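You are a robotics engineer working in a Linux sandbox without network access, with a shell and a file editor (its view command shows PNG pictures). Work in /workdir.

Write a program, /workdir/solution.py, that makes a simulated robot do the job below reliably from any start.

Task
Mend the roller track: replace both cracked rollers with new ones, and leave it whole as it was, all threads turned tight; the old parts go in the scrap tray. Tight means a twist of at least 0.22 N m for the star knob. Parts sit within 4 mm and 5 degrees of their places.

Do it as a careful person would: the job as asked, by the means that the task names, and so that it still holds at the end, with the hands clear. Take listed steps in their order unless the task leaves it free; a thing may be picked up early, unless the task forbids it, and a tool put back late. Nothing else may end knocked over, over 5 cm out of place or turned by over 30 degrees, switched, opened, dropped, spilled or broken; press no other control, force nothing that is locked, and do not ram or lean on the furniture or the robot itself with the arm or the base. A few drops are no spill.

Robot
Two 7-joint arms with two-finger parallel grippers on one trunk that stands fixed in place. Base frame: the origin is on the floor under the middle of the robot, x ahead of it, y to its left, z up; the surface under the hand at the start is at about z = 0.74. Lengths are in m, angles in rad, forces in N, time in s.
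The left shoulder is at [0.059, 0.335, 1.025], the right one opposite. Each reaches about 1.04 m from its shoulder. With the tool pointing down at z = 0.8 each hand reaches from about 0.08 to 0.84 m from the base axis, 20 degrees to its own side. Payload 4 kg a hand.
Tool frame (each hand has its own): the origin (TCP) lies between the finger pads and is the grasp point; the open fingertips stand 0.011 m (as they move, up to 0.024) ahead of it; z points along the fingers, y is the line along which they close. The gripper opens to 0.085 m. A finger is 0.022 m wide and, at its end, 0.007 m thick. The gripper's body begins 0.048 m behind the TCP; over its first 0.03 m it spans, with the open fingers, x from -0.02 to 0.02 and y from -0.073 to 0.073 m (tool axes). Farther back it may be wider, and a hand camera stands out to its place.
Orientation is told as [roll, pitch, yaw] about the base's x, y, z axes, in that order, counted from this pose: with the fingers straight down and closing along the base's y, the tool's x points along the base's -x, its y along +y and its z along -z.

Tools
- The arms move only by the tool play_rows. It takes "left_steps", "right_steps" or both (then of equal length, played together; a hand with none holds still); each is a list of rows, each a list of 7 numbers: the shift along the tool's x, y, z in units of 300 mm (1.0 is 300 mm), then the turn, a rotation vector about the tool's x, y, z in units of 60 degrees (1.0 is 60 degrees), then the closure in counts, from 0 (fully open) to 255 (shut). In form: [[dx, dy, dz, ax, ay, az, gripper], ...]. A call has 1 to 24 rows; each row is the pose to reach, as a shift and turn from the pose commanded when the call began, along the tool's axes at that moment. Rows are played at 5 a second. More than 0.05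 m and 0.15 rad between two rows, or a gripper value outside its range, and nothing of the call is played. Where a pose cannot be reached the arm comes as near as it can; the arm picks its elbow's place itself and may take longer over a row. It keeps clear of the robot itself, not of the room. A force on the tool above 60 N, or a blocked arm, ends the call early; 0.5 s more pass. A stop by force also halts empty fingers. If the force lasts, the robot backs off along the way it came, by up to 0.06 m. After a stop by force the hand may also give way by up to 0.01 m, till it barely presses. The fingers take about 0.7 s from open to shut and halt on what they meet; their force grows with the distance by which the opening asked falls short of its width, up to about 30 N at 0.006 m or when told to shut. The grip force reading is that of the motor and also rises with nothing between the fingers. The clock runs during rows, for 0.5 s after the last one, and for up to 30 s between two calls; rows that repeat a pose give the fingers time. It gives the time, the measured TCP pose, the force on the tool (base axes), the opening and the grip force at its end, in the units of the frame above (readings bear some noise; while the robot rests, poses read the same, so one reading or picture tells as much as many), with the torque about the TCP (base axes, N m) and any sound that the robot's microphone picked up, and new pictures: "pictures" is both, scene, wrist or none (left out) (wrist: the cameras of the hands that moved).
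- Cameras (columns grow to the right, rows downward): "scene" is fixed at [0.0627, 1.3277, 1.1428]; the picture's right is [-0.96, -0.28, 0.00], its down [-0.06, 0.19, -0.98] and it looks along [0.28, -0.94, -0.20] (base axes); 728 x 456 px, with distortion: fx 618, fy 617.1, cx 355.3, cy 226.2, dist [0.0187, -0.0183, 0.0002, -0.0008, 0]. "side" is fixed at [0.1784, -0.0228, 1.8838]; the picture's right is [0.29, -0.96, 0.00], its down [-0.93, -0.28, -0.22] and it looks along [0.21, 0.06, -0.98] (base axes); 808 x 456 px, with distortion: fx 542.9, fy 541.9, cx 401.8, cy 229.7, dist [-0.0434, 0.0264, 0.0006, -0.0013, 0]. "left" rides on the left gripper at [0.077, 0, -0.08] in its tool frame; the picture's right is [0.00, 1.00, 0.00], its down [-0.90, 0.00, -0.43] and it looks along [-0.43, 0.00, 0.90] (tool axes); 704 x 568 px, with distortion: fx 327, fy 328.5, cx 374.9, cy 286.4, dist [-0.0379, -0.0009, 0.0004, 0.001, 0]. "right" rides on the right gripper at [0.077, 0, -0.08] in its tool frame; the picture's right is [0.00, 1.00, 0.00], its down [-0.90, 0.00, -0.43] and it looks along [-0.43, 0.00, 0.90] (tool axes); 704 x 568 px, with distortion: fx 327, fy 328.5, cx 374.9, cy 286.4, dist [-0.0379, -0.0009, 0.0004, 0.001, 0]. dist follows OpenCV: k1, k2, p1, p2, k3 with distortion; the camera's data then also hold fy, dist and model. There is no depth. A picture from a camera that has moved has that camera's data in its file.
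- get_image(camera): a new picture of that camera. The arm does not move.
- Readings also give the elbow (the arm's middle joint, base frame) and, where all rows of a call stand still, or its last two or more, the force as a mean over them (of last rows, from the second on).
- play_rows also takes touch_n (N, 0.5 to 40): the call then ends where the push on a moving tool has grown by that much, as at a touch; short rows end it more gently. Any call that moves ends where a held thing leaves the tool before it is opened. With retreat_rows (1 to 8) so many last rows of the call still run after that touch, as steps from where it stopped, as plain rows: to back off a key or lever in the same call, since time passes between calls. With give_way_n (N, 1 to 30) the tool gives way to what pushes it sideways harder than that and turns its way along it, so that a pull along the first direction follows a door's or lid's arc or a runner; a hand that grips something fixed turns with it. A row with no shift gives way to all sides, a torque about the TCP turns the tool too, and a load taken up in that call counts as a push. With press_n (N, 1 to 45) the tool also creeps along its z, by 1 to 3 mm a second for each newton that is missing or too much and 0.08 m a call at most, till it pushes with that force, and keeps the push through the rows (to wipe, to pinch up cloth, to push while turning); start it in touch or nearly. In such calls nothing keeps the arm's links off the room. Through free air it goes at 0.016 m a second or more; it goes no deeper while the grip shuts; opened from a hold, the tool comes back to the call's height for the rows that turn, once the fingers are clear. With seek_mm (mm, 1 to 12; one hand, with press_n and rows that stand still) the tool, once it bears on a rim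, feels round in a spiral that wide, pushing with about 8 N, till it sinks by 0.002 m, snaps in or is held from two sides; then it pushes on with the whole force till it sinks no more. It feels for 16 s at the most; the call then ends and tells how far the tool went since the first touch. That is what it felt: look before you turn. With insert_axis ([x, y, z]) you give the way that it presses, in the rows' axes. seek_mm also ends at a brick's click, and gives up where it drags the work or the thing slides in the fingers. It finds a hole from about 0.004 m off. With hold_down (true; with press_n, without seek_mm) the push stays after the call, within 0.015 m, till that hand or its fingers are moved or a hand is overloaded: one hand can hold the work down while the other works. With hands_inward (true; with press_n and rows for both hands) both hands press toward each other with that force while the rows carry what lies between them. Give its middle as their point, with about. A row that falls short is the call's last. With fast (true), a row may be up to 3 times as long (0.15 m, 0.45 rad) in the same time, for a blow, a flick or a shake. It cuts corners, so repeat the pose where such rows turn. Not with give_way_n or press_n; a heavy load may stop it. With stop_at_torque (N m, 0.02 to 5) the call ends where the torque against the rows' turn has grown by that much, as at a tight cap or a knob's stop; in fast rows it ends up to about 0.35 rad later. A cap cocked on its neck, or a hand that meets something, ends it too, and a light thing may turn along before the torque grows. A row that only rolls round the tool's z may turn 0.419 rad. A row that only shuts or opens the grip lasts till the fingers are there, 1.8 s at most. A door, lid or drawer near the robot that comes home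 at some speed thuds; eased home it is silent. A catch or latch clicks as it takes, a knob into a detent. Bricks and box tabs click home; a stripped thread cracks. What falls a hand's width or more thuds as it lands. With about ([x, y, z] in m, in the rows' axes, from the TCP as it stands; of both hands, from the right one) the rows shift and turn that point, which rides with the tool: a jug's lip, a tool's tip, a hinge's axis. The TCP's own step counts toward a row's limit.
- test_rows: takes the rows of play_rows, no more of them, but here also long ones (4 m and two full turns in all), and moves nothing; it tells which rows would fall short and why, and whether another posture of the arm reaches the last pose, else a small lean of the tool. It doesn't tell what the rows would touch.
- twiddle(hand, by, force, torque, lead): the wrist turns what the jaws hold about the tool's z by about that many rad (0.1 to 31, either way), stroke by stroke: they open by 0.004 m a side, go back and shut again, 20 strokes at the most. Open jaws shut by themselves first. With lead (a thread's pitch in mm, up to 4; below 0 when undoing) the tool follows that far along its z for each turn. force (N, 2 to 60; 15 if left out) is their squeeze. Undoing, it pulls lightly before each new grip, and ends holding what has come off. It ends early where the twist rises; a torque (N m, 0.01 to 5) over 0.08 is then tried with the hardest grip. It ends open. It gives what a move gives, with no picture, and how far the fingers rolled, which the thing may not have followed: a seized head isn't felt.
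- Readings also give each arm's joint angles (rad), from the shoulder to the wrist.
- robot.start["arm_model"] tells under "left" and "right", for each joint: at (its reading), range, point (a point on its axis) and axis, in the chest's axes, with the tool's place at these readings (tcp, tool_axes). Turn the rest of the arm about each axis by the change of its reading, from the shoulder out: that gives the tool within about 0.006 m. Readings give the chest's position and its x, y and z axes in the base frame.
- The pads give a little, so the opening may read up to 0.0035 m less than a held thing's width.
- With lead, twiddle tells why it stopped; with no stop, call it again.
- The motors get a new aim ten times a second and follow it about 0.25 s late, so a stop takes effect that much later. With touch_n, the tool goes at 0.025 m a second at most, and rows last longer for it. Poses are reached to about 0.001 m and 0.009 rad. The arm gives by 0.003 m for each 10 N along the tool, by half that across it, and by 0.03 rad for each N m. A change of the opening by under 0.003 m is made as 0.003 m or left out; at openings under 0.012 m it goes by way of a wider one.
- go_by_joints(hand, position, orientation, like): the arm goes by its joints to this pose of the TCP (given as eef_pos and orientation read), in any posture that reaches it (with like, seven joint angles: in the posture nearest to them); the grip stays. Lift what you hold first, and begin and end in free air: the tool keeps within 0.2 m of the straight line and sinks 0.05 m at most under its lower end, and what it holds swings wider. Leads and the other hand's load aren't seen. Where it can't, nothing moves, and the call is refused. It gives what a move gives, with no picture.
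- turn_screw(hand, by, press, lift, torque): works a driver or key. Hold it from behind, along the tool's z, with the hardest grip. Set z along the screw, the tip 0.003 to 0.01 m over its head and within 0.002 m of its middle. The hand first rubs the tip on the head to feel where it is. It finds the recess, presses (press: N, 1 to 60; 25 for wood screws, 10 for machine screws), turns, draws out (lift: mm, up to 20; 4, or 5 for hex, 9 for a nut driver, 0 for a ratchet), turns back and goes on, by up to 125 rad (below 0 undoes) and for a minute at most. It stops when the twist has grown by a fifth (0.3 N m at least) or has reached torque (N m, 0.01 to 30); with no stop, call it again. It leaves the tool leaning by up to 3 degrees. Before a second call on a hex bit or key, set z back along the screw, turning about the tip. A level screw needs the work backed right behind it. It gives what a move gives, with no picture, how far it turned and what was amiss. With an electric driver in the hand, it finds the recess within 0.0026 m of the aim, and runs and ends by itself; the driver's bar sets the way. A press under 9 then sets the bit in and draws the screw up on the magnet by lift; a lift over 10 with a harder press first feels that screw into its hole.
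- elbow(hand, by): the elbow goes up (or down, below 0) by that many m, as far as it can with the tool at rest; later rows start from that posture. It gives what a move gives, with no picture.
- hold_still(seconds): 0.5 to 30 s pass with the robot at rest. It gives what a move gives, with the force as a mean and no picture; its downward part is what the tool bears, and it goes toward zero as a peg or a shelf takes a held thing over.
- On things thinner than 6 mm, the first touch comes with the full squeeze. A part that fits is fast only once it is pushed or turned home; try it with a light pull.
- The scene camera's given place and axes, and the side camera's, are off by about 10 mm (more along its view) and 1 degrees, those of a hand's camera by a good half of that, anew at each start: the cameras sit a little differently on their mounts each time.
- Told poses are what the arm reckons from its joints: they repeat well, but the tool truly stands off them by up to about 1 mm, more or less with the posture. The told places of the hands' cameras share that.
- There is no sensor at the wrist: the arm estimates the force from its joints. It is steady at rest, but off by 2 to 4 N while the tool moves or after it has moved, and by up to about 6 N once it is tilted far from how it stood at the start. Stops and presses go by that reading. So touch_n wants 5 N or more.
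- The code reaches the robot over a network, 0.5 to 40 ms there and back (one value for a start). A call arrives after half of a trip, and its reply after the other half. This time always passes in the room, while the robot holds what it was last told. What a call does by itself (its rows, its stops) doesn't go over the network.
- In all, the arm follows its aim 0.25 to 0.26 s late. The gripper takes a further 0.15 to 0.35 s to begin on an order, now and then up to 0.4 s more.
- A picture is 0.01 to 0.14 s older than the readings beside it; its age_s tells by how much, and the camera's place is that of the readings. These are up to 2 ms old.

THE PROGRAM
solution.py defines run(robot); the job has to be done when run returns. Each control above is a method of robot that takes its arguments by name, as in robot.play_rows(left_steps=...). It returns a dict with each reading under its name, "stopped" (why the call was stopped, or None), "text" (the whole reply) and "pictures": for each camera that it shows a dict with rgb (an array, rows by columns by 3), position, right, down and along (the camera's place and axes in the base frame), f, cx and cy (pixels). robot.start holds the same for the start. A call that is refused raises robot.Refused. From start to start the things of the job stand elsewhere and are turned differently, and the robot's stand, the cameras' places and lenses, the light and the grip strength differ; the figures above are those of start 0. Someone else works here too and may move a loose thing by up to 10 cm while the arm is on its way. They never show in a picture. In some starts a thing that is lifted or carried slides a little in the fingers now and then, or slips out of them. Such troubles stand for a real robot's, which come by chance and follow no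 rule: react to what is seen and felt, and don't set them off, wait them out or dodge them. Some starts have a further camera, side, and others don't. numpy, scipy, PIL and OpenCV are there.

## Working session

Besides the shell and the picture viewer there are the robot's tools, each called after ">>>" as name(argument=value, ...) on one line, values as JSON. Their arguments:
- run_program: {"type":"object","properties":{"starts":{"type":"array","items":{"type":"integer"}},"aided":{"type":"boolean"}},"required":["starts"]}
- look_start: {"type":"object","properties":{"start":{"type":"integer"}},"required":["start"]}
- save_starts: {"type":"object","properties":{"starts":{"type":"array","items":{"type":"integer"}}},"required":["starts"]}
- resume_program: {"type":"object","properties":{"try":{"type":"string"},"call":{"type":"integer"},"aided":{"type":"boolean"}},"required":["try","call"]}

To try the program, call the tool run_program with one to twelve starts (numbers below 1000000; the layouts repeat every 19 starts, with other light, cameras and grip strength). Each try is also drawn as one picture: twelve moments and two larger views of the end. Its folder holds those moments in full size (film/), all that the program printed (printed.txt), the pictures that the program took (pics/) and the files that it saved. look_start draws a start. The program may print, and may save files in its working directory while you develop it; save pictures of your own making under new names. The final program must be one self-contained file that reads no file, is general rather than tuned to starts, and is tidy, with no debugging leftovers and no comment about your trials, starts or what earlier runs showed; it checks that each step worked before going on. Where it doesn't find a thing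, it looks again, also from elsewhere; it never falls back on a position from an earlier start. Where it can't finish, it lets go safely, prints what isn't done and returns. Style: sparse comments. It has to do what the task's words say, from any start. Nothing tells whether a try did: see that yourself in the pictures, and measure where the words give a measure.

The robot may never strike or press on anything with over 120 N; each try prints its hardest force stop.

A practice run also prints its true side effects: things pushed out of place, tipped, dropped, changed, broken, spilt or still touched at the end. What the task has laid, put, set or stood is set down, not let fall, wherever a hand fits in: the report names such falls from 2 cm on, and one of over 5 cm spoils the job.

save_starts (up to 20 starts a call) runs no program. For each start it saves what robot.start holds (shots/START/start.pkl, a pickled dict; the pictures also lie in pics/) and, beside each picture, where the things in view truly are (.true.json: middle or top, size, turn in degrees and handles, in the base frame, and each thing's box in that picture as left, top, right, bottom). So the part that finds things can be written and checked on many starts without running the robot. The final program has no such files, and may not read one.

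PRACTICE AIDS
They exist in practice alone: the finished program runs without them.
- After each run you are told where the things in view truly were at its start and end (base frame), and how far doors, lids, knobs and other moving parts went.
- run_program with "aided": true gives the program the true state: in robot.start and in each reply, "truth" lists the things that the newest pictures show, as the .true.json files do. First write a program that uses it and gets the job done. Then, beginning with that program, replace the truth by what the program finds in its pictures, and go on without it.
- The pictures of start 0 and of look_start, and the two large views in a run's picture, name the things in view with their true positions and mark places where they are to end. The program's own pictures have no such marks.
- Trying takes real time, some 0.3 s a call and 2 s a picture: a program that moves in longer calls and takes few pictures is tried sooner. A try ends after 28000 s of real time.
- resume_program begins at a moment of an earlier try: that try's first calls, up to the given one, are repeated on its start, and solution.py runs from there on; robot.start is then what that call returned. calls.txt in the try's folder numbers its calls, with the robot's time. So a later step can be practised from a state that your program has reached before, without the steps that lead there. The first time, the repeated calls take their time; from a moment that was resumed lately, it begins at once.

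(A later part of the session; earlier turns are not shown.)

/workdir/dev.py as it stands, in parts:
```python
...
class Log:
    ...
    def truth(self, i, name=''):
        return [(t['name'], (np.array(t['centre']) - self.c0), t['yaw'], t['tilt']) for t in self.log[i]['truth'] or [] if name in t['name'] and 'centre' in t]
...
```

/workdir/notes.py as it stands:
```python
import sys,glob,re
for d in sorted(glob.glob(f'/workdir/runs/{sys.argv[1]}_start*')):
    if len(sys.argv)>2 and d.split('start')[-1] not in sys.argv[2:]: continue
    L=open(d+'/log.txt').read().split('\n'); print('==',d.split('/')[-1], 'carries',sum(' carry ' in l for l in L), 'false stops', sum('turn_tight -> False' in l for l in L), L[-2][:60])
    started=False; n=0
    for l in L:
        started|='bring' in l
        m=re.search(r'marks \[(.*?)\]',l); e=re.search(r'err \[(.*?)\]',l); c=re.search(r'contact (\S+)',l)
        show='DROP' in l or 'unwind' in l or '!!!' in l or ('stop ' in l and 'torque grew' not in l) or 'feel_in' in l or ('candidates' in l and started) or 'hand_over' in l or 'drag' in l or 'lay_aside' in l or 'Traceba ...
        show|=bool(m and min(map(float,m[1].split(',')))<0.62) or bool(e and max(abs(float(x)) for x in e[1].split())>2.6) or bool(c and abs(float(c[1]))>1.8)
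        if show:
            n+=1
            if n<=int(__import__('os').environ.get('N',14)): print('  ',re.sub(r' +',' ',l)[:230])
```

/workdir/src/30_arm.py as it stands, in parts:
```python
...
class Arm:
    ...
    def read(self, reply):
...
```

>>> run_program(starts=[500,501,502,503,504,505,506,507,508,509,510,511], aided=true)

```text
start 500: the program ran to its end; ended at 1263 s after 822 calls; force stops 0; side effects: none; picture: runs/032_start500/film.png
truly, at the start (base frame, m): roller middle [0.495, 0.11, 0.782], turned -90.0 degrees; roller middle [0.564, 0.404, 0.758], turned -33.0 degrees; roller middle [0.495, 0.006, 0.782], turned -90.0 degrees; roller middle [0.495, -0.046, 0.782], turned -90.0 degrees; roller middle [0.477, 0.179, 0.755], turned -86.0 degrees; roller middle [0.495, -0.15, 0.782], turned -90.0 degrees; guide rail middle [0.395, -0.02, 0.805], turned -90.0 degrees; guide rail middle [0.595, -0.02, 0.805], turned -90.0 degrees; star knob middle [0.395, -0.02, 0.832], turned -90.0 degrees; star knob middle [0.595, -0.02, 0.832], turned -90.0 degrees; cracked roller middle [0.495, 0.058, 0.782], turned -90.0 degrees; cracked roller middle [0.495, -0.098, 0.782], turned -90.0 degrees; track scrap top [0.495, -0.33, 0.744], turned -90.0 degrees; scrap tray middle [0.495, -0.33, 0.757], turned -90.0 degrees; roller cradle middle [0.525, 0.302, 0.756], turned -92.0 degrees
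truly, at the end (base frame, m): roller middle [0.495, 0.11, 0.782], turned -90.0 degrees; roller middle [0.495, -0.098, 0.782], turned -90.0 degrees; roller middle [0.495, 0.006, 0.782], turned -90.0 degrees; roller middle [0.495, -0.046, 0.782], turned -90.0 degrees; roller middle [0.495, 0.059, 0.782], turned -90.0 degrees; roller middle [0.495, -0.15, 0.782], turned -90.0 degrees; guide rail middle [0.395, -0.02, 0.805], turned -90.0 degrees; guide rail middle [0.596, -0.02, 0.805], turned -90.0 degrees; star knob middle [0.395, -0.02, 0.832], turned -154.0 degrees; star knob middle [0.595, -0.02, 0.832], turned -113.0 degrees; cracked roller middle [0.496, -0.305, 0.759], turned -90.0 degrees; cracked roller middle [0.495, -0.354, 0.759], turned -89.0 degrees; track scrap top [0.495, -0.33, 0.744], turned -90.0 degrees; scrap tray middle [0.495, -0.33, 0.757], turned -90.0 degrees; roller cradle middle [0.525, 0.302, 0.756], turned -92.0 degrees

start 501: the program ran to its end; ended at 1248 s after 808 calls; force stops 0; side effects: none; picture: runs/032_start501/film.png
truly, at the start (base frame, m): roller middle [0.395, 0.11, 0.782], turned -90.0 degrees; roller middle [0.437, 0.385, 0.758], turned 173.0 degrees; roller middle [0.395, 0.006, 0.782], turned -90.0 degrees; roller middle [0.395, -0.046, 0.782], turned -90.0 degrees; roller middle [0.388, 0.243, 0.766], turned -108.0 degrees; roller middle [0.395, -0.15, 0.782], turned -90.0 degrees; guide rail middle [0.295, -0.02, 0.805], turned -90.0 degrees; guide rail middle [0.495, -0.02, 0.805], turned -90.0 degrees; star knob middle [0.295, -0.02, 0.832], turned -90.0 degrees; star knob middle [0.495, -0.02, 0.832], turned -90.0 degrees; cracked roller middle [0.395, 0.058, 0.782], turned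 -90.0 degrees; cracked roller middle [0.395, -0.098, 0.782], turned -90.0 degrees; track scrap top [0.395, -0.33, 0.744], turned -90.0 degrees; roller cradle middle [0.398, 0.273, 0.756], turned -108.0 degrees; scrap tray middle [0.395, -0.33, 0.757], turned -90.0 degrees; leaflet middle [0.678, -0.113, 0.873], turned -82.0 degrees
truly, at the end (base frame, m): roller middle [0.395, 0.11, 0.782], turned -90.0 degrees; roller middle [0.394, 0.058, 0.782], turned 90.0 degrees; roller middle [0.395, 0.006, 0.782], turned -90.0 degrees; roller middle [0.395, -0.046, 0.782], turned -90.0 degrees; roller middle [0.395, -0.098, 0.782], turned -90.0 degrees; roller middle [0.395, -0.15, 0.782], turned -90.0 degrees; guide rail middle [0.295, -0.02, 0.805], turned -90.0 degrees; guide rail middle [0.495, -0.019, 0.805], turned -90.0 degrees; star knob middle [0.295, -0.02, 0.832], turned 95.0 degrees; star knob middle [0.495, -0.02, 0.832], turned -112.0 degrees; cracked roller middle [0.406, -0.304, 0.759], turned -90.0 degrees; cracked roller middle [0.407, -0.355, 0.759], turned -90.0 degrees; track scrap top [0.395, -0.33, 0.744], turned -90.0 degrees; scrap tray middle [0.395, -0.33, 0.757], turned -90.0 degrees; roller cradle middle [0.398, 0.273, 0.756], turned -108.0 degrees

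start 502: the program ran to its end; ended at 1246 s after 815 calls; force stops 0; side effects: none; picture: runs/032_start502/film.png
truly, at the start (base frame, m): roller middle [0.495, 0.21, 0.782], turned -90.0 degrees; roller middle [0.476, 0.507, 0.755], turned 68.0 degrees; roller middle [0.495, 0.106, 0.782], turned -90.0 degrees; roller middle [0.495, 0.054, 0.782], turned -90.0 degrees; roller middle [0.521, 0.289, 0.755], turned 93.0 degrees; roller middle [0.495, -0.05, 0.782], turned -90.0 degrees; guide rail middle [0.395, 0.08, 0.805], turned -90.0 degrees; guide rail middle [0.595, 0.08, 0.805], turned -90.0 degrees; star knob middle [0.395, 0.08, 0.832], turned -90.0 degrees; star knob middle [0.595, 0.08, 0.832], turned -90.0 degrees; cracked roller middle [0.495, 0.158, 0.782], turned -90.0 degrees; cracked roller middle [0.495, 0.002, 0.782], turned -90.0 degrees; track scrap top [0.495, -0.23, 0.744], turned -90.0 degrees; roller cradle middle [0.474, 0.365, 0.756], turned -86.0 degrees; leaflet middle [0.775, 0.119, 0.873], turned -93.0 degrees; scrap tray middle [0.495, -0.23, 0.757], turned -90.0 degrees
truly, at the end (base frame, m): roller middle [0.495, 0.21, 0.782], turned -90.0 degrees; roller middle [0.495, 0.002, 0.782], turned 90.0 degrees; roller middle [0.495, 0.106, 0.782], turned -90.0 degrees; roller middle [0.495, 0.054, 0.782], turned -90.0 degrees; roller middle [0.495, 0.158, 0.782], turned 90.0 degrees; roller middle [0.495, -0.05, 0.782], turned -90.0 degrees; guide rail middle [0.395, 0.08, 0.805], turned -90.0 degrees; guide rail middle [0.595, 0.08, 0.805], turned -90.0 degrees; star knob middle [0.395, 0.08, 0.832], turned 88.0 degrees; star knob middle [0.595, 0.08, 0.832], turned 67.0 degrees; cracked roller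 middle [0.495, -0.206, 0.759], turned -90.0 degrees; cracked roller middle [0.494, -0.254, 0.759], turned -90.0 degrees; track scrap top [0.495, -0.23, 0.744], turned -90.0 degrees; scrap tray middle [0.495, -0.23, 0.757], turned -90.0 degrees; roller cradle middle [0.474, 0.365, 0.756], turned -86.0 degrees

start 503: the program ran to its end; ended at 1396 s after 900 calls; force stops 0; side effects: none; picture: runs/032_start503/film.png
truly, at the start (base frame, m): roller middle [0.445, 0.21, 0.782], turned -90.0 degrees; roller middle [0.336, 0.368, 0.76], turned 172.0 degrees; roller middle [0.445, 0.106, 0.782], turned -90.0 degrees; roller middle [0.445, 0.054, 0.782], turned -90.0 degrees; roller middle [0.601, 0.23, 0.755], turned 12.0 degrees; roller middle [0.445, -0.05, 0.782], turned -90.0 degrees; guide rail middle [0.345, 0.08, 0.805], turned -90.0 degrees; guide rail middle [0.545, 0.08, 0.805], turned -90.0 degrees; star knob middle [0.345, 0.08, 0.832], turned -90.0 degrees; star knob middle [0.545, 0.08, 0.832], turned -90.0 degrees; cracked roller middle [0.445, 0.158, 0.782], turned -90.0 degrees; cracked roller middle [0.445, 0.002, 0.782], turned -90.0 degrees; track scrap top [0.445, -0.23, 0.744], turned -90.0 degrees; scrap tray middle [0.445, -0.23, 0.757], turned -90.0 degrees; roller cradle middle [0.37, 0.355, 0.756], turned -94.0 degrees
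truly, at the end (base frame, m): roller middle [0.445, 0.21, 0.782], turned -90.0 degrees; roller middle [0.445, 0.002, 0.782], turned 90.0 degrees; roller middle [0.445, 0.106, 0.782], turned -90.0 degrees; roller middle [0.445, 0.054, 0.782], turned -90.0 degrees; roller middle [0.444, 0.158, 0.782], turned -90.0 degrees; roller middle [0.445, -0.05, 0.782], turned -90.0 degrees; guide rail middle [0.344, 0.08, 0.805], turned -90.0 degrees; guide rail middle [0.545, 0.08, 0.805], turned -90.0 degrees; star knob middle [0.345, 0.08, 0.832], turned 98.0 degrees; star knob middle [0.545, 0.08, 0.832], turned 81.0 degrees; cracked roller middle [0.445, -0.205, 0.759], turned -90.0 degrees; cracked roller middle [0.445, -0.253, 0.759], turned -90.0 degrees; track scrap top [0.445, -0.23, 0.744], turned -90.0 degrees; scrap tray middle [0.445, -0.23, 0.757], turned -90.0 degrees; roller cradle middle [0.37, 0.355, 0.756], turned -94.0 degrees

start 504: the program ran to its end; ended at 1332 s after 872 calls; force stops 0; side effects: none; picture: runs/032_start504/film.png
truly, at the start (base frame, m): roller middle [0.495, 0.21, 0.782], turned -90.0 degrees; roller middle [0.441, 0.476, 0.758], turned 145.0 degrees; roller middle [0.495, 0.106, 0.782], turned -90.0 degrees; roller middle [0.495, 0.054, 0.782], turned -90.0 degrees; roller middle [0.458, 0.348, 0.766], turned -92.0 degrees; roller middle [0.495, -0.05, 0.782], turned -90.0 degrees; guide rail middle [0.395, 0.08, 0.805], turned -90.0 degrees; guide rail middle [0.595, 0.08, 0.805], turned -90.0 degrees; star knob middle [0.395, 0.08, 0.832], turned -90.0 degrees; star knob middle [0.595, 0.08, 0.832], turned -90.0 degrees; cracked roller middle [0.495, 0.158, 0.782], turned -90.0 degrees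; cracked roller middle [0.495, 0.002, 0.782], turned -90.0 degrees; track scrap top [0.495, -0.23, 0.744], turned -90.0 degrees; roller cradle middle [0.459, 0.38, 0.756], turned -92.0 degrees; scrap tray middle [0.495, -0.23, 0.757], turned -90.0 degrees
truly, at the end (base frame, m): roller middle [0.495, 0.21, 0.782], turned -90.0 degrees; roller middle [0.496, 0.158, 0.782], turned 90.0 degrees; roller middle [0.495, 0.106, 0.782], turned -90.0 degrees; roller middle [0.495, 0.054, 0.782], turned -90.0 degrees; roller middle [0.495, 0.002, 0.782], turned -90.0 degrees; roller middle [0.495, -0.05, 0.782], turned -90.0 degrees; guide rail middle [0.396, 0.08, 0.805], turned -90.0 degrees; guide rail middle [0.595, 0.08, 0.805], turned -90.0 degrees; star knob middle [0.395, 0.08, 0.832], turned 82.0 degrees; star knob middle [0.595, 0.08, 0.832], turned -107.0 degrees; cracked roller middle [0.495, -0.254, 0.759], turned -90.0 degrees; cracked roller middle [0.496, -0.206, 0.759], turned -90.0 degrees; track scrap top [0.495, -0.23, 0.744], turned -90.0 degrees; scrap tray middle [0.495, -0.23, 0.757], turned -90.0 degrees; roller cradle middle [0.459, 0.38, 0.756], turned -92.0 degrees

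start 505: the program ran to its end; ended at 1363 s after 874 calls; force stops 0; side effects: none; picture: runs/032_start505/film.png
truly, at the start (base frame, m): roller middle [0.545, 0.21, 0.782], turned -90.0 degrees; roller middle [0.558, 0.507, 0.757], turned -28.0 degrees; roller middle [0.545, 0.106, 0.782], turned -90.0 degrees; roller middle [0.545, 0.054, 0.782], turned -90.0 degrees; roller middle [0.61, 0.277, 0.755], turned 84.0 degrees; roller middle [0.545, -0.05, 0.782], turned -90.0 degrees; guide rail middle [0.445, 0.08, 0.805], turned -90.0 degrees; guide rail middle [0.645, 0.08, 0.805], turned -90.0 degrees; star knob middle [0.445, 0.08, 0.832], turned -90.0 degrees; star knob middle [0.645, 0.08, 0.832], turned -90.0 degrees; cracked roller middle [0.545, 0.158, 0.782], turned -90.0 degrees; cracked roller middle [0.545, 0.002, 0.782], turned -90.0 degrees; track scrap top [0.545, -0.23, 0.744], turned -90.0 degrees; roller cradle middle [0.588, 0.391, 0.756], turned -78.0 degrees; scrap tray middle [0.545, -0.23, 0.757], turned -90.0 degrees; leaflet middle [0.868, 0.184, 0.873], turned -81.0 degrees
truly, at the end (base frame, m): roller middle [0.545, 0.21, 0.782], turned -90.0 degrees; roller middle [0.545, 0.158, 0.782], turned -90.0 degrees; roller middle [0.545, 0.106, 0.782], turned -90.0 degrees; roller middle [0.545, 0.054, 0.782], turned -90.0 degrees; roller middle [0.545, 0.002, 0.782], turned 90.0 degrees; roller middle [0.545, -0.05, 0.782], turned -90.0 degrees; guide rail middle [0.445, 0.08, 0.805], turned -90.0 degrees; guide rail middle [0.645, 0.081, 0.805], turned -90.0 degrees; star knob middle [0.445, 0.08, 0.832], turned -97.0 degrees; star knob middle [0.645, 0.08, 0.832], turned 132.0 degrees; cracked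 roller middle [0.545, -0.254, 0.759], turned -90.0 degrees; cracked roller middle [0.544, -0.206, 0.759], turned -90.0 degrees; track scrap top [0.545, -0.23, 0.744], turned -90.0 degrees; scrap tray middle [0.545, -0.23, 0.757], turned -90.0 degrees; roller cradle middle [0.588, 0.391, 0.756], turned -78.0 degrees

start 506: the program ran to its end; ended at 1306 s after 832 calls; force stops 0; side effects: none; picture: runs/032_start506/film.png
truly, at the start (base frame, m): roller middle [0.495, 0.21, 0.782], turned -90.0 degrees; roller middle [0.477, 0.503, 0.755], turned -81.0 degrees; roller middle [0.495, 0.106, 0.782], turned -90.0 degrees; roller middle [0.495, 0.054, 0.782], turned -90.0 degrees; roller middle [0.544, 0.3, 0.766], turned -78.0 degrees; roller middle [0.495, -0.05, 0.782], turned -90.0 degrees; guide rail middle [0.395, 0.08, 0.805], turned -90.0 degrees; guide rail middle [0.595, 0.08, 0.805], turned -90.0 degrees; star knob middle [0.395, 0.08, 0.832], turned -90.0 degrees; star knob middle [0.595, 0.08, 0.832], turned -90.0 degrees; cracked roller middle [0.495, 0.158, 0.782], turned -90.0 degrees; cracked roller middle [0.495, 0.002, 0.782], turned -90.0 degrees; track scrap top [0.495, -0.23, 0.744], turned -90.0 degrees; roller cradle middle [0.537, 0.331, 0.756], turned -78.0 degrees; scrap tray middle [0.495, -0.23, 0.757], turned -90.0 degrees; leaflet middle [0.826, 0.165, 0.873], turned -90.0 degrees
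truly, at the end (base frame, m): roller middle [0.495, 0.21, 0.782], turned -90.0 degrees; roller middle [0.495, 0.158, 0.782], turned -90.0 degrees; roller middle [0.495, 0.106, 0.782], turned -90.0 degrees; roller middle [0.495, 0.054, 0.782], turned -90.0 degrees; roller middle [0.495, 0.002, 0.782], turned -90.0 degrees; roller middle [0.495, -0.05, 0.782], turned -90.0 degrees; guide rail middle [0.395, 0.08, 0.805], turned -90.0 degrees; guide rail middle [0.595, 0.08, 0.805], turned -90.0 degrees; star knob middle [0.395, 0.08, 0.832], turned 95.0 degrees; star knob middle [0.595, 0.08, 0.832], turned 75.0 degrees; cracked roller middle [0.495, -0.206, 0.759], turned -90.0 degrees; cracked roller middle [0.495, -0.254, 0.759], turned -90.0 degrees; track scrap top [0.495, -0.23, 0.744], turned -90.0 degrees; scrap tray middle [0.495, -0.23, 0.757], turned -90.0 degrees; roller cradle middle [0.537, 0.331, 0.756], turned -78.0 degrees

start 507: the program ran to its end; ended at 1249 s after 806 calls; force stops 0; side effects: none; picture: runs/032_start507/film.png
truly, at the start (base frame, m): roller middle [0.495, 0.16, 0.782], turned -90.0 degrees; roller middle [0.389, 0.406, 0.755], turned 58.0 degrees; roller middle [0.495, 0.056, 0.782], turned -90.0 degrees; roller middle [0.495, 0.004, 0.782], turned -90.0 degrees; roller middle [0.422, 0.257, 0.766], turned -93.0 degrees; roller middle [0.495, -0.1, 0.782], turned -90.0 degrees; guide rail middle [0.395, 0.03, 0.805], turned -90.0 degrees; guide rail middle [0.595, 0.03, 0.805], turned -90.0 degrees; star knob middle [0.395, 0.03, 0.832], turned -90.0 degrees; star knob middle [0.595, 0.03, 0.832], turned -90.0 degrees; cracked roller middle [0.495, 0.108, 0.782], turned -90.0 degrees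; cracked roller middle [0.495, -0.048, 0.782], turned -90.0 degrees; track scrap top [0.495, -0.28, 0.744], turned -90.0 degrees; roller cradle middle [0.424, 0.289, 0.756], turned -93.0 degrees; scrap tray middle [0.495, -0.28, 0.757], turned -90.0 degrees; leaflet middle [0.801, -0.048, 0.873], turned -88.0 degrees
truly, at the end (base frame, m): roller middle [0.495, 0.16, 0.782], turned -90.0 degrees; roller middle [0.496, 0.108, 0.782], turned 90.0 degrees; roller middle [0.495, 0.056, 0.782], turned -90.0 degrees; roller middle [0.495, 0.004, 0.782], turned -90.0 degrees; roller middle [0.495, -0.048, 0.782], turned -90.0 degrees; roller middle [0.495, -0.1, 0.782], turned -90.0 degrees; guide rail middle [0.395, 0.03, 0.805], turned -90.0 degrees; guide rail middle [0.596, 0.03, 0.805], turned -90.0 degrees; star knob middle [0.395, 0.03, 0.832], turned 84.0 degrees; star knob middle [0.595, 0.03, 0.832], turned -103.0 degrees; cracked roller middle [0.496, -0.256, 0.759], turned -90.0 degrees; cracked roller middle [0.495, -0.304, 0.759], turned -90.0 degrees; track scrap top [0.495, -0.28, 0.744], turned -90.0 degrees; scrap tray middle [0.495, -0.28, 0.757], turned -90.0 degrees; roller cradle middle [0.424, 0.289, 0.756], turned -93.0 degrees

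start 508: the program ran to its end; ended at 1343 s after 891 calls; force stops 0; side effects: none; picture: runs/032_start508/film.png
truly, at the start (base frame, m): roller middle [0.395, 0.21, 0.782], turned -90.0 degrees; roller middle [0.262, 0.302, 0.755], turned -78.0 degrees; roller middle [0.395, 0.106, 0.782], turned -90.0 degrees; roller middle [0.395, 0.054, 0.782], turned -90.0 degrees; roller middle [0.32, 0.365, 0.766], turned -87.0 degrees; roller middle [0.395, -0.05, 0.782], turned -90.0 degrees; guide rail middle [0.295, 0.08, 0.805], turned -90.0 degrees; guide rail middle [0.495, 0.08, 0.805], turned -90.0 degrees; star knob middle [0.295, 0.08, 0.832], turned -90.0 degrees; star knob middle [0.495, 0.08, 0.832], turned -90.0 degrees; cracked roller middle [0.395, 0.158, 0.782], turned -90.0 degrees; cracked roller middle [0.395, 0.002, 0.782], turned -90.0 degrees; track scrap top [0.395, -0.23, 0.744], turned -90.0 degrees; roller cradle middle [0.318, 0.397, 0.756], turned -87.0 degrees; scrap tray middle [0.395, -0.23, 0.757], turned -90.0 degrees; leaflet middle [0.685, 0.154, 0.873], turned -85.0 degrees
truly, at the end (base frame, m): roller middle [0.395, 0.21, 0.782], turned -90.0 degrees; roller middle [0.394, 0.158, 0.782], turned -90.0 degrees; roller middle [0.395, 0.106, 0.782], turned -90.0 degrees; roller middle [0.395, 0.054, 0.782], turned -90.0 degrees; roller middle [0.394, 0.002, 0.782], turned -90.0 degrees; roller middle [0.395, -0.05, 0.782], turned -90.0 degrees; guide rail middle [0.295, 0.081, 0.805], turned -90.0 degrees; guide rail middle [0.495, 0.079, 0.805], turned -90.0 degrees; star knob middle [0.295, 0.08, 0.832], turned 96.0 degrees; star knob middle [0.495, 0.08, 0.832], turned 88.0 degrees; cracked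 roller middle [0.396, -0.253, 0.759], turned -90.0 degrees; cracked roller middle [0.395, -0.205, 0.759], turned -90.0 degrees; track scrap top [0.395, -0.23, 0.744], turned -90.0 degrees; scrap tray middle [0.395, -0.23, 0.757], turned -90.0 degrees; roller cradle middle [0.318, 0.397, 0.756], turned -87.0 degrees

start 509: the program ran to its end; ended at 1365 s after 901 calls; force stops 0; side effects: none; picture: runs/032_start509/film.png
truly, at the start (base frame, m): roller middle [0.495, 0.06, 0.782], turned -90.0 degrees; roller middle [0.392, 0.306, 0.755], turned 85.0 degrees; roller middle [0.495, -0.044, 0.782], turned -90.0 degrees; roller middle [0.495, -0.096, 0.782], turned -90.0 degrees; roller middle [0.416, 0.173, 0.766], turned -108.0 degrees; roller middle [0.495, -0.2, 0.782], turned -90.0 degrees; guide rail middle [0.395, -0.07, 0.805], turned -90.0 degrees; guide rail middle [0.595, -0.07, 0.805], turned -90.0 degrees; star knob middle [0.395, -0.07, 0.832], turned -90.0 degrees; star knob middle [0.595, -0.07, 0.832], turned -90.0 degrees; cracked roller middle [0.495, 0.008, 0.782], turned -90.0 degrees; cracked roller middle [0.495, -0.148, 0.782], turned -90.0 degrees; track scrap top [0.495, -0.38, 0.744], turned -90.0 degrees; roller cradle middle [0.427, 0.203, 0.756], turned -108.0 degrees; scrap tray middle [0.495, -0.38, 0.757], turned -90.0 degrees
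truly, at the end (base frame, m): roller middle [0.495, 0.06, 0.782], turned -90.0 degrees; roller middle [0.495, 0.008, 0.782], turned 90.0 degrees; roller middle [0.495, -0.044, 0.782], turned -90.0 degrees; roller middle [0.495, -0.096, 0.782], turned -90.0 degrees; roller middle [0.496, -0.148, 0.782], turned -90.0 degrees; roller middle [0.495, -0.2, 0.782], turned -90.0 degrees; guide rail middle [0.395, -0.069, 0.805], turned -90.0 degrees; guide rail middle [0.596, -0.07, 0.805], turned -90.0 degrees; star knob middle [0.395, -0.07, 0.832], turned 76.0 degrees; star knob middle [0.595, -0.07, 0.832], turned -120.0 degrees; cracked roller middle [0.495, -0.356, 0.759], turned -90.0 degrees; cracked roller middle [0.496, -0.406, 0.759], turned -90.0 degrees; track scrap top [0.495, -0.38, 0.744], turned -90.0 degrees; scrap tray middle [0.495, -0.38, 0.757], turned -90.0 degrees; roller cradle middle [0.427, 0.203, 0.756], turned -108.0 degrees

start 510: the program ran to its end; ended at 1668 s after 1039 calls; force stops 0; side effects: none; picture: runs/032_start510/film.png
truly, at the start (base frame, m): roller middle [0.645, 0.16, 0.782], turned -90.0 degrees; roller middle [0.643, 0.333, 0.76], turned 8.0 degrees; roller middle [0.645, 0.056, 0.782], turned -90.0 degrees; roller middle [0.645, 0.004, 0.782], turned -90.0 degrees; roller middle [0.785, 0.238, 0.755], turned 179.0 degrees; roller middle [0.645, -0.1, 0.782], turned -90.0 degrees; guide rail middle [0.545, 0.03, 0.805], turned -90.0 degrees; guide rail middle [0.745, 0.03, 0.805], turned -90.0 degrees; star knob middle [0.545, 0.03, 0.832], turned -90.0 degrees; star knob middle [0.745, 0.03, 0.832], turned -90.0 degrees; cracked roller middle [0.645, 0.108, 0.782], turned -90.0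 degrees; cracked roller middle [0.645, -0.048, 0.782], turned -90.0 degrees; track scrap top [0.645, -0.28, 0.744], turned -90.0 degrees; scrap tray middle [0.645, -0.28, 0.757], turned -90.0 degrees; roller cradle middle [0.615, 0.33, 0.756], turned -88.0 degrees
truly, at the end (base frame, m): roller middle [0.645, 0.16, 0.782], turned -90.0 degrees; roller middle [0.645, -0.048, 0.782], turned 90.0 degrees; roller middle [0.645, 0.056, 0.782], turned -90.0 degrees; roller middle [0.645, 0.004, 0.782], turned -90.0 degrees; roller middle [0.645, 0.109, 0.782], turned -90.0 degrees; roller middle [0.645, -0.1, 0.782], turned -90.0 degrees; guide rail middle [0.546, 0.031, 0.805], turned -90.0 degrees; guide rail middle [0.746, 0.03, 0.805], turned -90.0 degrees; star knob middle [0.545, 0.03, 0.832], turned -107.0 degrees; star knob middle [0.745, 0.03, 0.832], turned -101.0 degrees; cracked roller middle [0.645, -0.303, 0.759], turned -90.0 degrees; cracked roller middle [0.646, -0.255, 0.759], turned -90.0 degrees; track scrap top [0.645, -0.28, 0.744], turned -90.0 degrees; roller cradle middle [0.615, 0.33, 0.756], turned -88.0 degrees; scrap tray middle [0.645, -0.28, 0.757], turned -90.0 degrees

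start 511: the program ran to its end; ended at 1268 s after 834 calls; force stops 0; side effects: none; picture: runs/032_start511/film.png
truly, at the start (base frame, m): roller middle [0.395, 0.11, 0.782], turned -90.0 degrees; roller middle [0.488, 0.375, 0.76], turned -51.0 degrees; roller middle [0.395, 0.006, 0.782], turned -90.0 degrees; roller middle [0.395, -0.046, 0.782], turned -90.0 degrees; roller middle [0.499, 0.235, 0.758], turned -100.0 degrees; roller middle [0.395, -0.15, 0.782], turned -90.0 degrees; guide rail middle [0.295, -0.02, 0.805], turned -90.0 degrees; guide rail middle [0.495, -0.02, 0.805], turned -90.0 degrees; star knob middle [0.295, -0.02, 0.832], turned -90.0 degrees; star knob middle [0.495, -0.02, 0.832], turned -90.0 degrees; cracked roller middle [0.395, 0.058, 0.782], turned -90.0 degrees; cracked roller middle [0.395, -0.098, 0.782], turned -90.0 degrees; track scrap top [0.395, -0.33, 0.744], turned -90.0 degrees; scrap tray middle [0.395, -0.33, 0.757], turned -90.0 degrees; leaflet middle [0.694, -0.042, 0.873], turned -88.0 degrees; roller cradle middle [0.466, 0.312, 0.756], turned -77.0 degrees
truly, at the end (base frame, m): roller middle [0.395, 0.11, 0.782], turned -90.0 degrees; roller middle [0.394, 0.058, 0.782], turned -90.0 degrees; roller middle [0.395, 0.006, 0.782], turned -90.0 degrees; roller middle [0.395, -0.046, 0.782], turned -90.0 degrees; roller middle [0.395, -0.098, 0.782], turned -90.0 degrees; roller middle [0.395, -0.15, 0.782], turned -90.0 degrees; guide rail middle [0.294, -0.02, 0.805], turned -90.0 degrees; guide rail middle [0.495, -0.019, 0.805], turned -90.0 degrees; star knob middle [0.295, -0.02, 0.832], turned 94.0 degrees; star knob middle [0.495, -0.02, 0.832], turned 134.0 degrees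; cracked roller middle [0.407, -0.306, 0.759], turned -90.0 degrees; cracked roller middle [0.407, -0.355, 0.759], turned -89.0 degrees; track scrap top [0.395, -0.33, 0.744], turned -90.0 degrees; roller cradle middle [0.466, 0.312, 0.756], turned -77.0 degrees; scrap tray middle [0.395, -0.33, 0.757], turned -90.0 degrees
```

```bash
cd /workdir && N=10 python3 notes.py 032
```

```text
== 032_start500 carries 12 false stops 0  1263  END 1315 s real
    458 stop right route rail stopped in row 11 (right hand): the held thing left the tool; the commanded pose is now th at [ 0.128 -0.502 0.046] w 0.0 post [0.6 0.95 0.44 0.81] q [-0.22 0.93 0.22 1.27 -0.21 0.96 0.47]
    460 !!! route Retry it slipped out picture 39
    470 candidates -> [(0.94, [126, -484, 13], 0)]
    481 candidates -> [(0.93, [126, -484, 13], 0)]
== 032_start501 carries 12 false stops 0  1248  END 1295 s real
== 032_start502 carries 12 false stops 0  1246  END 1279 s real
    8 unwind
== 032_start503 carries 12 false stops 0  1396  END 1428 s real
    7 unwind
    826 candidates -> [(0.66, [156, 150, 15], 0), (0.32, [261, 120, 11], 1)]
    835 candidates -> [(0.56, [156, 150, 15], 0)]
== 032_start504 carries 12 false stops 0  1332  END 1385 s real
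    537 contact 14.7 hold [ 0.5 0. 14.2] off [ 1.9 0.7 14.7]
    701 candidates -> [(0.92, [-35, 477, 15], 0)]
    775 candidates -> [(0.82, [176, 394, 10], 91)]
    786 hand_over <rail [176 394 11] yaw 158.3 tilt 89.9>
    834 lay_aside right
== 032_start505 carries 14 false stops 1  1363  END 1383 s real
    897 !!! take Retry it is not where it was seen picture 99
    904 candidates -> [(0.75, [-182, -413, 17], 65)]
    927 located <star knob [-184 -414 17] yaw 136.1 tilt 62.8> marks [0.54, 0.42] err [-1.5 -0.7 1.3] true yaw -44.0 tilt 62 picture 103
== 032_start506 carries 12 false stops 1  1306  END 1336 s real
    8 unwind
== 032_start507 carries 12 false stops 0  1249  END 1283 s real
== 032_start508 carries 12 false stops 4  1343  END 1373 s real
== 032_start509 carries 13 false stops 1  1365  END 1378 s real
    660 stop left route new roller stopped in row 1 (left hand): the held thing left the tool; the commanded pose is now the at [-0.077 0.241 0.064] w 0.0 post [0.4 0.56 0.19 0.53] q [ 0.37 0.56 -0.06 2.02 0.06 0.56 -0.14]
    662 stop left route new roller stopped in row 3 (left hand): the held thing left the tool; the commanded pose is now the at [-0.078 0.242 0.092] w 0.0 post [0.41 0.64 0.18 0.6 ] q [ 0.36 0.5 -0.07 2. 0.05 0.64 -0.14]
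    662 !!! route Retry it slipped out picture 67
    671 candidates -> [(0.98, [-78, 242, 26], 0)]
    680 candidates -> [(0.97, [-78, 241, 26], 0)]
== 032_start510 carries 12 false stops 0  1668  END 1631 s real
    1292 candidates -> [(0.32, [39, -205, 14], 49)]
    1313 candidates -> [(0.86, [34, -201, 14], 0), (0.41, [34, -201, 29], 179)]
    1647 candidates -> [(0.7, [100, 1, 92], 7), (0.31, [125, -41, 16], 81)]
== 032_start511 carries 12 false stops 0  1268  END 1318 s real
    668 candidates -> [(0.7, [104, 255, 18], 2)]
    723 candidates -> [(0.69, [94, 394, 20], 0)]
```

View /workdir/runs/032_start510/film.png

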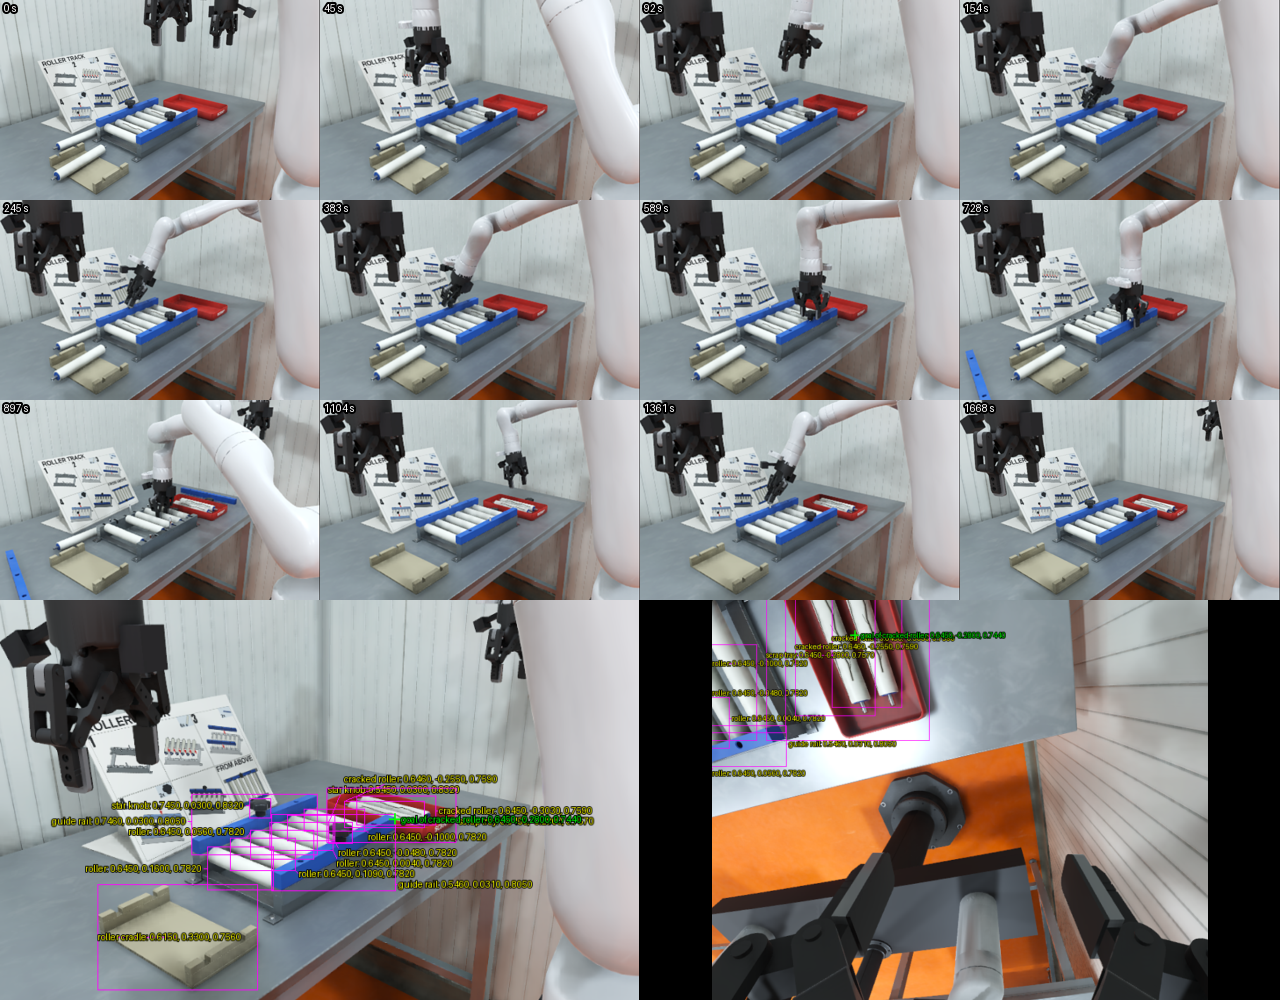

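```bash
cd /workdir && sed -E 's/ +/ /g' runs/032_start504/log.txt | awk '$1>=440 && $1<=900' | cut -c1-210; cat > t32.py <<'E'
exec(open('/workdir/dev.py').read())
L=Log('032',504)
for i in range(len(L)):
    t=L.log[i]['t']
    if 440<t<800: 
        r=[((a[1]*1000).round().astype(int).tolist(),a[2],a[3]) for a in L.truth(i,'roller') if a[1][1]>.17 and 'cradle' not in a[0]]+[('rail',(a[1]*1000).round().astype(int).tolist(),a[2],a[3]) for a in L.truth(i,'rail') if a[1][1]>.17]
        if r: print(i,L.log[i]['tag'],t,r)
E
python3 t32.py
```

```text
 440 located <star knob [ 206 -400 15] yaw 120.0 tilt 0.5> marks [0.93, 0.88] err [-0.1 -1.1 0.6] true yaw -120.0 tilt 0 picture 36
 440 bring <rail [100 0 65] yaw 90.0 tilt 0.0> 
 452 located <rail [100 0 64] yaw 90.0 tilt 0.4> marks [0.82, 0.83] err [ 0.2 -0. -0.8] true yaw -90.0 tilt 0 picture 38
 452 carry <rail [100 0 64] yaw 90.0 tilt 0.4> right w 0.021 off [ 0. 0. -9.] lean 0/0 to [ 0.1 -0.5 0.01] final False
 467 held 0.0212 err [ 0.1 0. -0.6] true yaw -90.0 tilt 0
 484 contact -0.1 hold [-0.2 0.4 13.6] off [ 0.5 0.5 -0.1]
 493 located <rail [ 106 -499 13] yaw 0.3 tilt 0.3> marks [0.97, 0.94] err [-0.3 -1.2 0.3] true yaw -180.0 tilt 0 picture 42
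 493 bring <rail [-100 0 65] yaw 90.0 tilt 0.0> 
 505 located <rail [-100 0 65] yaw 90.0 tilt 0.7> marks [0.86, 0.95] err [ 0. -0.3 0.3] true yaw -90.0 tilt 0 picture 44
 505 carry <rail [-100 0 65] yaw 90.0 tilt 0.7> left w 0.021 off [ 0. 0. -9.] lean 1/0 to [0.14 0.46 0.01] final False
 521 held 0.0208 err [-0.1 -0.3 0.2] true yaw -90.0 tilt 0
 537 contact 14.7 hold [ 0.5 0. 14.2] off [ 1.9 0.7 14.7]
 545 located <rail [148 461 28] yaw 150.1 tilt 5.5> marks [0.96, 0.91] err [-0.5 -0.1 0.3] true yaw -30.0 tilt 5 picture 48
 545 bring <cracked roller [ 0 -78 42] yaw 0.0 tilt 0.0> 
 556 located <cracked roller [ 0 -78 42] yaw 0.0 tilt 0.1> marks [0.96, 0.96] err [-0.4 -0.3 -0.3] true yaw -90.0 tilt 0 picture 50
 556 carry <cracked roller [ 0 -78 42] yaw 0.0 tilt 0.1> right w 0.0292 off [ 0. 0. -10.] lean 0/0 to [ 0. -0.29 0.02] final True
 570 held 0.0292 err [-0.5 -0.3 -0.3] true yaw -90.0 tilt 0
 584 contact 0.3 hold [ 0.1 0.2 12.9] off [ 0.2 -0.6 0.3]
 592 located <cracked roller [ 1 -286 18] yaw -180.0 tilt 0.1> marks [0.96, 0.97] err [-0.5 -0.5 -0.7] true yaw -90.0 tilt 0 picture 54
 598 fixture <Tray [ 0 -310 0] yaw -0.0> True
 598 bring <cracked roller [ 0 78 42] yaw 0.0 tilt 0.0> 
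 604 located <cracked roller [ 0 78 41] yaw 0.1 tilt 0.1> marks [0.96, 0.97] err [-0.3 0. -0.5] true yaw -90.0 tilt 0 picture 58
 604 carry <cracked roller [ 0 78 41] yaw 0.1 tilt 0.1> right w 0.0292 off [ 0. 0. -10.] lean 0/0 to [ 0. -0.33 0.02] final True
 618 held 0.0292 err [-0.3 -0.1 -0.5] true yaw -90.0 tilt 0
 633 contact 0.8 hold [ 0.4 0.2 12.2] off [-0.1 -0.1 0.8]
 641 located <cracked roller [ 0 -334 18] yaw -180.0 tilt 0.3> marks [0.96, 0.95] err [-0. -0.3 -0.7] true yaw -90.0 tilt 0 picture 62
 647 fixture <Tray [ 0 -310 0] yaw 0.0> True
 647 bring <new roller [-37 268 26] yaw -1.7 tilt 0.0> 
 656 located <new roller [-37 268 26] yaw -1.6 tilt 0.1> marks [0.97, 0.97] err [-0.2 0.4 0.1] true yaw -92.0 tilt 0 picture 66
 656 carry <new roller [-37 268 26] yaw -1.6 tilt 0.1> left w 0.0292 off [ 0. 0. -10.] lean 0/0 to [ 0. -0.08 0.04] final True
 671 held 0.0292 err [-0.1 0.4 0.1] true yaw -92.0 tilt 0
 686 contact 0.6 hold [-0.6 -0. 12.2] off [-0.2 -0.3 0.6]
 694 located <new roller [ 0 -78 42] yaw -179.8 tilt 0.0> marks [0.96, 0.97] err [ 0.1 -0.3 0. ] true yaw -90.0 tilt 0 picture 70
 694 bring <new roller [-54 397 18] yaw 54.8 tilt 2.1> 
 701 candidates -> [(0.92, [-35, 477, 15], 0)]
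 708 located <new roller [-35 476 15] yaw 52.5 tilt 0.2> marks [0.89, 0.71] err [-0.5 0.4 -0.1] true yaw 143.0 tilt 45 picture 74
 708 carry <new roller [-35 476 15] yaw 52.5 tilt 0.2> left w 0.0292 off [ 0. 0. -10.] lean 0/0 to [0. 0.08 0.04] final True
 722 held 0.0292 err [-0.7 0.3 -0. ] true yaw 143.0 tilt 45
 738 contact 0.6 hold [-0. -0. 12.7] off [ 0.5 -0.3 0.6]
 746 located <new roller [ 1 78 42] yaw -179.8 tilt 0.3> marks [0.95, 0.97] err [-0.3 -0.3 0.3] true yaw 90.0 tilt 45 picture 78
 746 bring <roller [ 0 -130 42] yaw 0.0 tilt 0.0> 
 752 located <roller [ 0 -130 42] yaw 0.0 tilt 0.1> marks [0.97, 0.96] err [0.1 0. 0.3] true yaw -90.0 tilt 0 picture 80
 752 bring <roller [ 0 -26 42] yaw 0.0 tilt 0.0> 
 758 located <roller [ 0 -26 42] yaw 0.0 tilt 0.0> marks [0.97, 0.97] err [ 0.1 -0. 0.2] true yaw -90.0 tilt 0 picture 82
 758 bring <roller [ 0 26 42] yaw 0.0 tilt 0.0> 
 763 located <roller [ 0 26 43] yaw 0.0 tilt 0.0> marks [0.97, 0.97] err [ 0. -0.1 0.5] true yaw -90.0 tilt 0 picture 84
 763 bring <roller [ 0 130 42] yaw 0.0 tilt 0.0> 
 768 located <roller [ 0 130 42] yaw 0.1 tilt 0.1> marks [0.81, 0.96] err [0.1 0. 0.1] true yaw -90.0 tilt 0 picture 86
 768 bring <rail [148 461 28] yaw 150.1 tilt 5.5> 
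 775 candidates -> [(0.82, [176, 394, 10], 91)]
 786 located <rail [176 394 11] yaw 158.3 tilt 89.9> marks [0.97, 0.95] err [0. 0. 0.7] true yaw -22.0 tilt 90 picture 90
 786 hand_over <rail [176 394 11] yaw 158.3 tilt 89.9>
 805 held 0.026 err [-0. -0. 0.6] true yaw -22.0 tilt 90
 828 held 0.0212 err [-1.1 1.5 0.2] true yaw 0.0 tilt 45
 834 lay_aside right
 849 contact 0.0 hold [-70.1 0.1 13.9] off [ 1.1 -0.1 -0.1]
 858 located <rail [ 26 -440 13] yaw 180.0 tilt 0.5> marks [0.97, 0.94] err [ 0.2 -1.2 0.5] true yaw 0.0 tilt 0 picture 95
 858 carry <rail [ 26 -440 13] yaw 180.0 tilt 0.5> right w 0.021 off [ 0. 0. -9.] lean 0/0 to [-0.1 0. 0.06] final True
 873 held 0.0212 err [ 0.1 -1.1 0.5] true yaw 0.0 tilt 0
 890 contact -0.2 hold [-0.2 0.3 15.3] off [-0.2 -0.7 -0.2]
35 locate star knob 440.4 [([-33, 476, 15], 143.0, 37), ([-37, 268, 26], -92.0, 0)]
36 locate rail 449.1 [([-33, 476, 15], 143.0, 37), ([-37, 268, 26], -92.0, 0)]
37 locate rail 451.8 [([-33, 476, 15], 143.0, 37), ([-37, 268, 26], -92.0, 0)]
38 take rail 456.6 [([-33, 476, 15], 143.0, 37), ([-37, 268, 26], -92.0, 0)]
39 lower rail 478.1 [([-33, 476, 15], 143.0, 37), ([-37, 268, 26], -92.0, 0)]
40 locate rail 489.9 [([-33, 476, 15], 143.0, 37), ([-37, 268, 26], -92.0, 0)]
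41 locate rail 492.6 [([-33, 476, 15], 143.0, 37), ([-37, 268, 26], -92.0, 0)]
42 locate rail 502.7 [([-33, 476, 15], 143.0, 37), ([-37, 268, 26], -92.0, 0)]
43 locate rail 505.4 [([-33, 476, 15], 143.0, 37), ([-37, 268, 26], -92.0, 0)]
44 take rail 509.7 [([-33, 476, 15], 143.0, 37), ([-37, 268, 26], -92.0, 0)]
45 lower rail 531.3 [([-33, 476, 15], 143.0, 40), ([-37, 268, 26], -92.0, 0), ('rail', [146, 461, 28], -30.0, 5)]
46 locate rail 542.5 [([-34, 476, 15], 143.0, 45), ([-37, 268, 26], -92.0, 0), ('rail', [148, 461, 28], -30.0, 5)]
47 locate rail 545.4 [([-34, 476, 15], 143.0, 45), ([-37, 268, 26], -92.0, 0), ('rail', [148, 461, 28], -30.0, 5)]
48 locate cracked roller 553.1 [([-34, 476, 15], 143.0, 45), ([-37, 268, 26], -92.0, 0), ('rail', [148, 461, 28], -30.0, 5)]
49 locate cracked roller 556.0 [([-34, 476, 15], 143.0, 45), ([-37, 268, 26], -92.0, 0), ('rail', [148, 461, 28], -30.0, 5)]
50 take cracked roller 559.4 [([-34, 476, 15], 143.0, 45), ([-37, 268, 26], -92.0, 0), ('rail', [148, 461, 28], -30.0, 5)]
51 lower cracked roller 577.6 [([-34, 476, 15], 143.0, 45), ([-37, 268, 26], -92.0, 0), ('rail', [148, 461, 28], -30.0, 5)]
52 locate cracked roller 589.0 [([-34, 476, 15], 143.0, 45), ([-37, 268, 26], -92.0, 0), ('rail', [148, 461, 28], -30.0, 5)]
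53 locate cracked roller 591.7 [([-34, 476, 15], 143.0, 45), ([-37, 268, 26], -92.0, 0), ('rail', [148, 461, 28], -30.0, 5)]
54 locate_fixture  594.4 [([-34, 476, 15], 143.0, 45), ([-37, 268, 26], -92.0, 0), ('rail', [148, 461, 28], -30.0, 5)]
55 locate_fixture  597.5 [([-34, 476, 15], 143.0, 45), ([-37, 268, 26], -92.0, 0), ('rail', [148, 461, 28], -30.0, 5)]
56 locate cracked roller 601.5 [([-34, 476, 15], 143.0, 45), ([-37, 268, 26], -92.0, 0), ('rail', [148, 461, 28], -30.0, 5)]
57 locate cracked roller 604.2 [([-34, 476, 15], 143.0, 45), ([-37, 268, 26], -92.0, 0), ('rail', [148, 461, 28], -30.0, 5)]
58 take cracked roller 607.7 [([-34, 476, 15], 143.0, 45), ([-37, 268, 26], -92.0, 0), ('rail', [148, 461, 28], -30.0, 5)]
59 lower cracked roller 627.2 [([-34, 476, 15], 143.0, 45), ([-37, 268, 26], -92.0, 0), ('rail', [148, 461, 28], -30.0, 5)]
60 locate cracked roller 638.5 [([-34, 476, 15], 143.0, 45), ([-37, 268, 26], -92.0, 0), ('rail', [148, 461, 28], -30.0, 5)]
61 locate cracked roller 641.2 [([-34, 476, 15], 143.0, 45), ([-37, 268, 26], -92.0, 0), ('rail', [148, 461, 28], -30.0, 5)]
62 locate_fixture  643.9 [([-34, 476, 15], 143.0, 45), ([-37, 268, 26], -92.0, 0), ('rail', [148, 461, 28], -30.0, 5)]
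63 locate_fixture  647.0 [([-34, 476, 15], 143.0, 45), ([-37, 268, 26], -92.0, 0), ('rail', [148, 461, 28], -30.0, 5)]
64 locate new roller 653.4 [([-34, 476, 15], 143.0, 45), ([-37, 268, 26], -92.0, 0), ('rail', [148, 461, 28], -30.0, 5)]
65 locate new roller 656.3 [([-34, 476, 15], 143.0, 45), ([-37, 268, 26], -92.0, 0), ('rail', [148, 461, 28], -30.0, 5)]
66 take new roller 659.4 [([-34, 476, 15], 143.0, 45), ([-37, 268, 26], -92.0, 0), ('rail', [148, 461, 28], -30.0, 5)]
67 lower new roller 679.3 [([-34, 476, 15], 143.0, 45), ('rail', [148, 461, 28], -30.0, 5)]
68 locate new roller 691.6 [([-34, 476, 15], 143.0, 45), ('rail', [148, 461, 28], -30.0, 5)]
69 locate new roller 694.3 [([-34, 476, 15], 143.0, 45), ('rail', [148, 461, 28], -30.0, 5)]
70 locate new roller 698.5 [([-34, 476, 15], 143.0, 45), ('rail', [148, 461, 28], -30.0, 5)]
71 locate new roller 701.2 [([-34, 476, 15], 143.0, 45), ('rail', [148, 461, 28], -30.0, 5)]
72 locate new roller 705.6 [([-34, 476, 15], 143.0, 45), ('rail', [148, 461, 28], -30.0, 5)]
73 locate new roller 708.5 [([-34, 476, 15], 143.0, 45), ('rail', [148, 461, 28], -30.0, 5)]
74 take new roller 711.7 [([-34, 476, 15], 143.0, 45), ('rail', [148, 461, 28], -30.0, 5)]
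75 lower new roller 731.0 [('rail', [176, 394, 10], -22.0, 90)]
76 locate new roller 743.4 [('rail', [176, 394, 10], -22.0, 90)]
77 locate new roller 746.0 [('rail', [176, 394, 10], -22.0, 90)]
78 locate roller 749.3 [('rail', [176, 394, 10], -22.0, 90)]
79 locate roller 752.2 [('rail', [176, 394, 10], -22.0, 90)]
80 locate roller 754.9 [('rail', [176, 394, 10], -22.0, 90)]
81 locate roller 757.8 [('rail', [176, 394, 10], -22.0, 90)]
82 locate roller 760.1 [('rail', [176, 394, 10], -22.0, 90)]
83 locate roller 762.8 [('rail', [176, 394, 10], -22.0, 90)]
84 locate roller 765.5 [('rail', [176, 394, 10], -22.0, 90)]
85 locate roller 768.4 [('rail', [176, 394, 10], -22.0, 90)]
86 locate rail 772.4 [('rail', [176, 394, 10], -22.0, 90)]
87 locate rail 775.1 [('rail', [176, 394, 10], -22.0, 90)]
88 locate rail 783.3 [('rail', [176, 394, 10], -22.0, 90)]
89 locate rail 786.2 [('rail', [176, 394, 10], -22.0, 90)]
90 take rail 793.6 [('rail', [176, 394, 10], -22.0, 90)]
```

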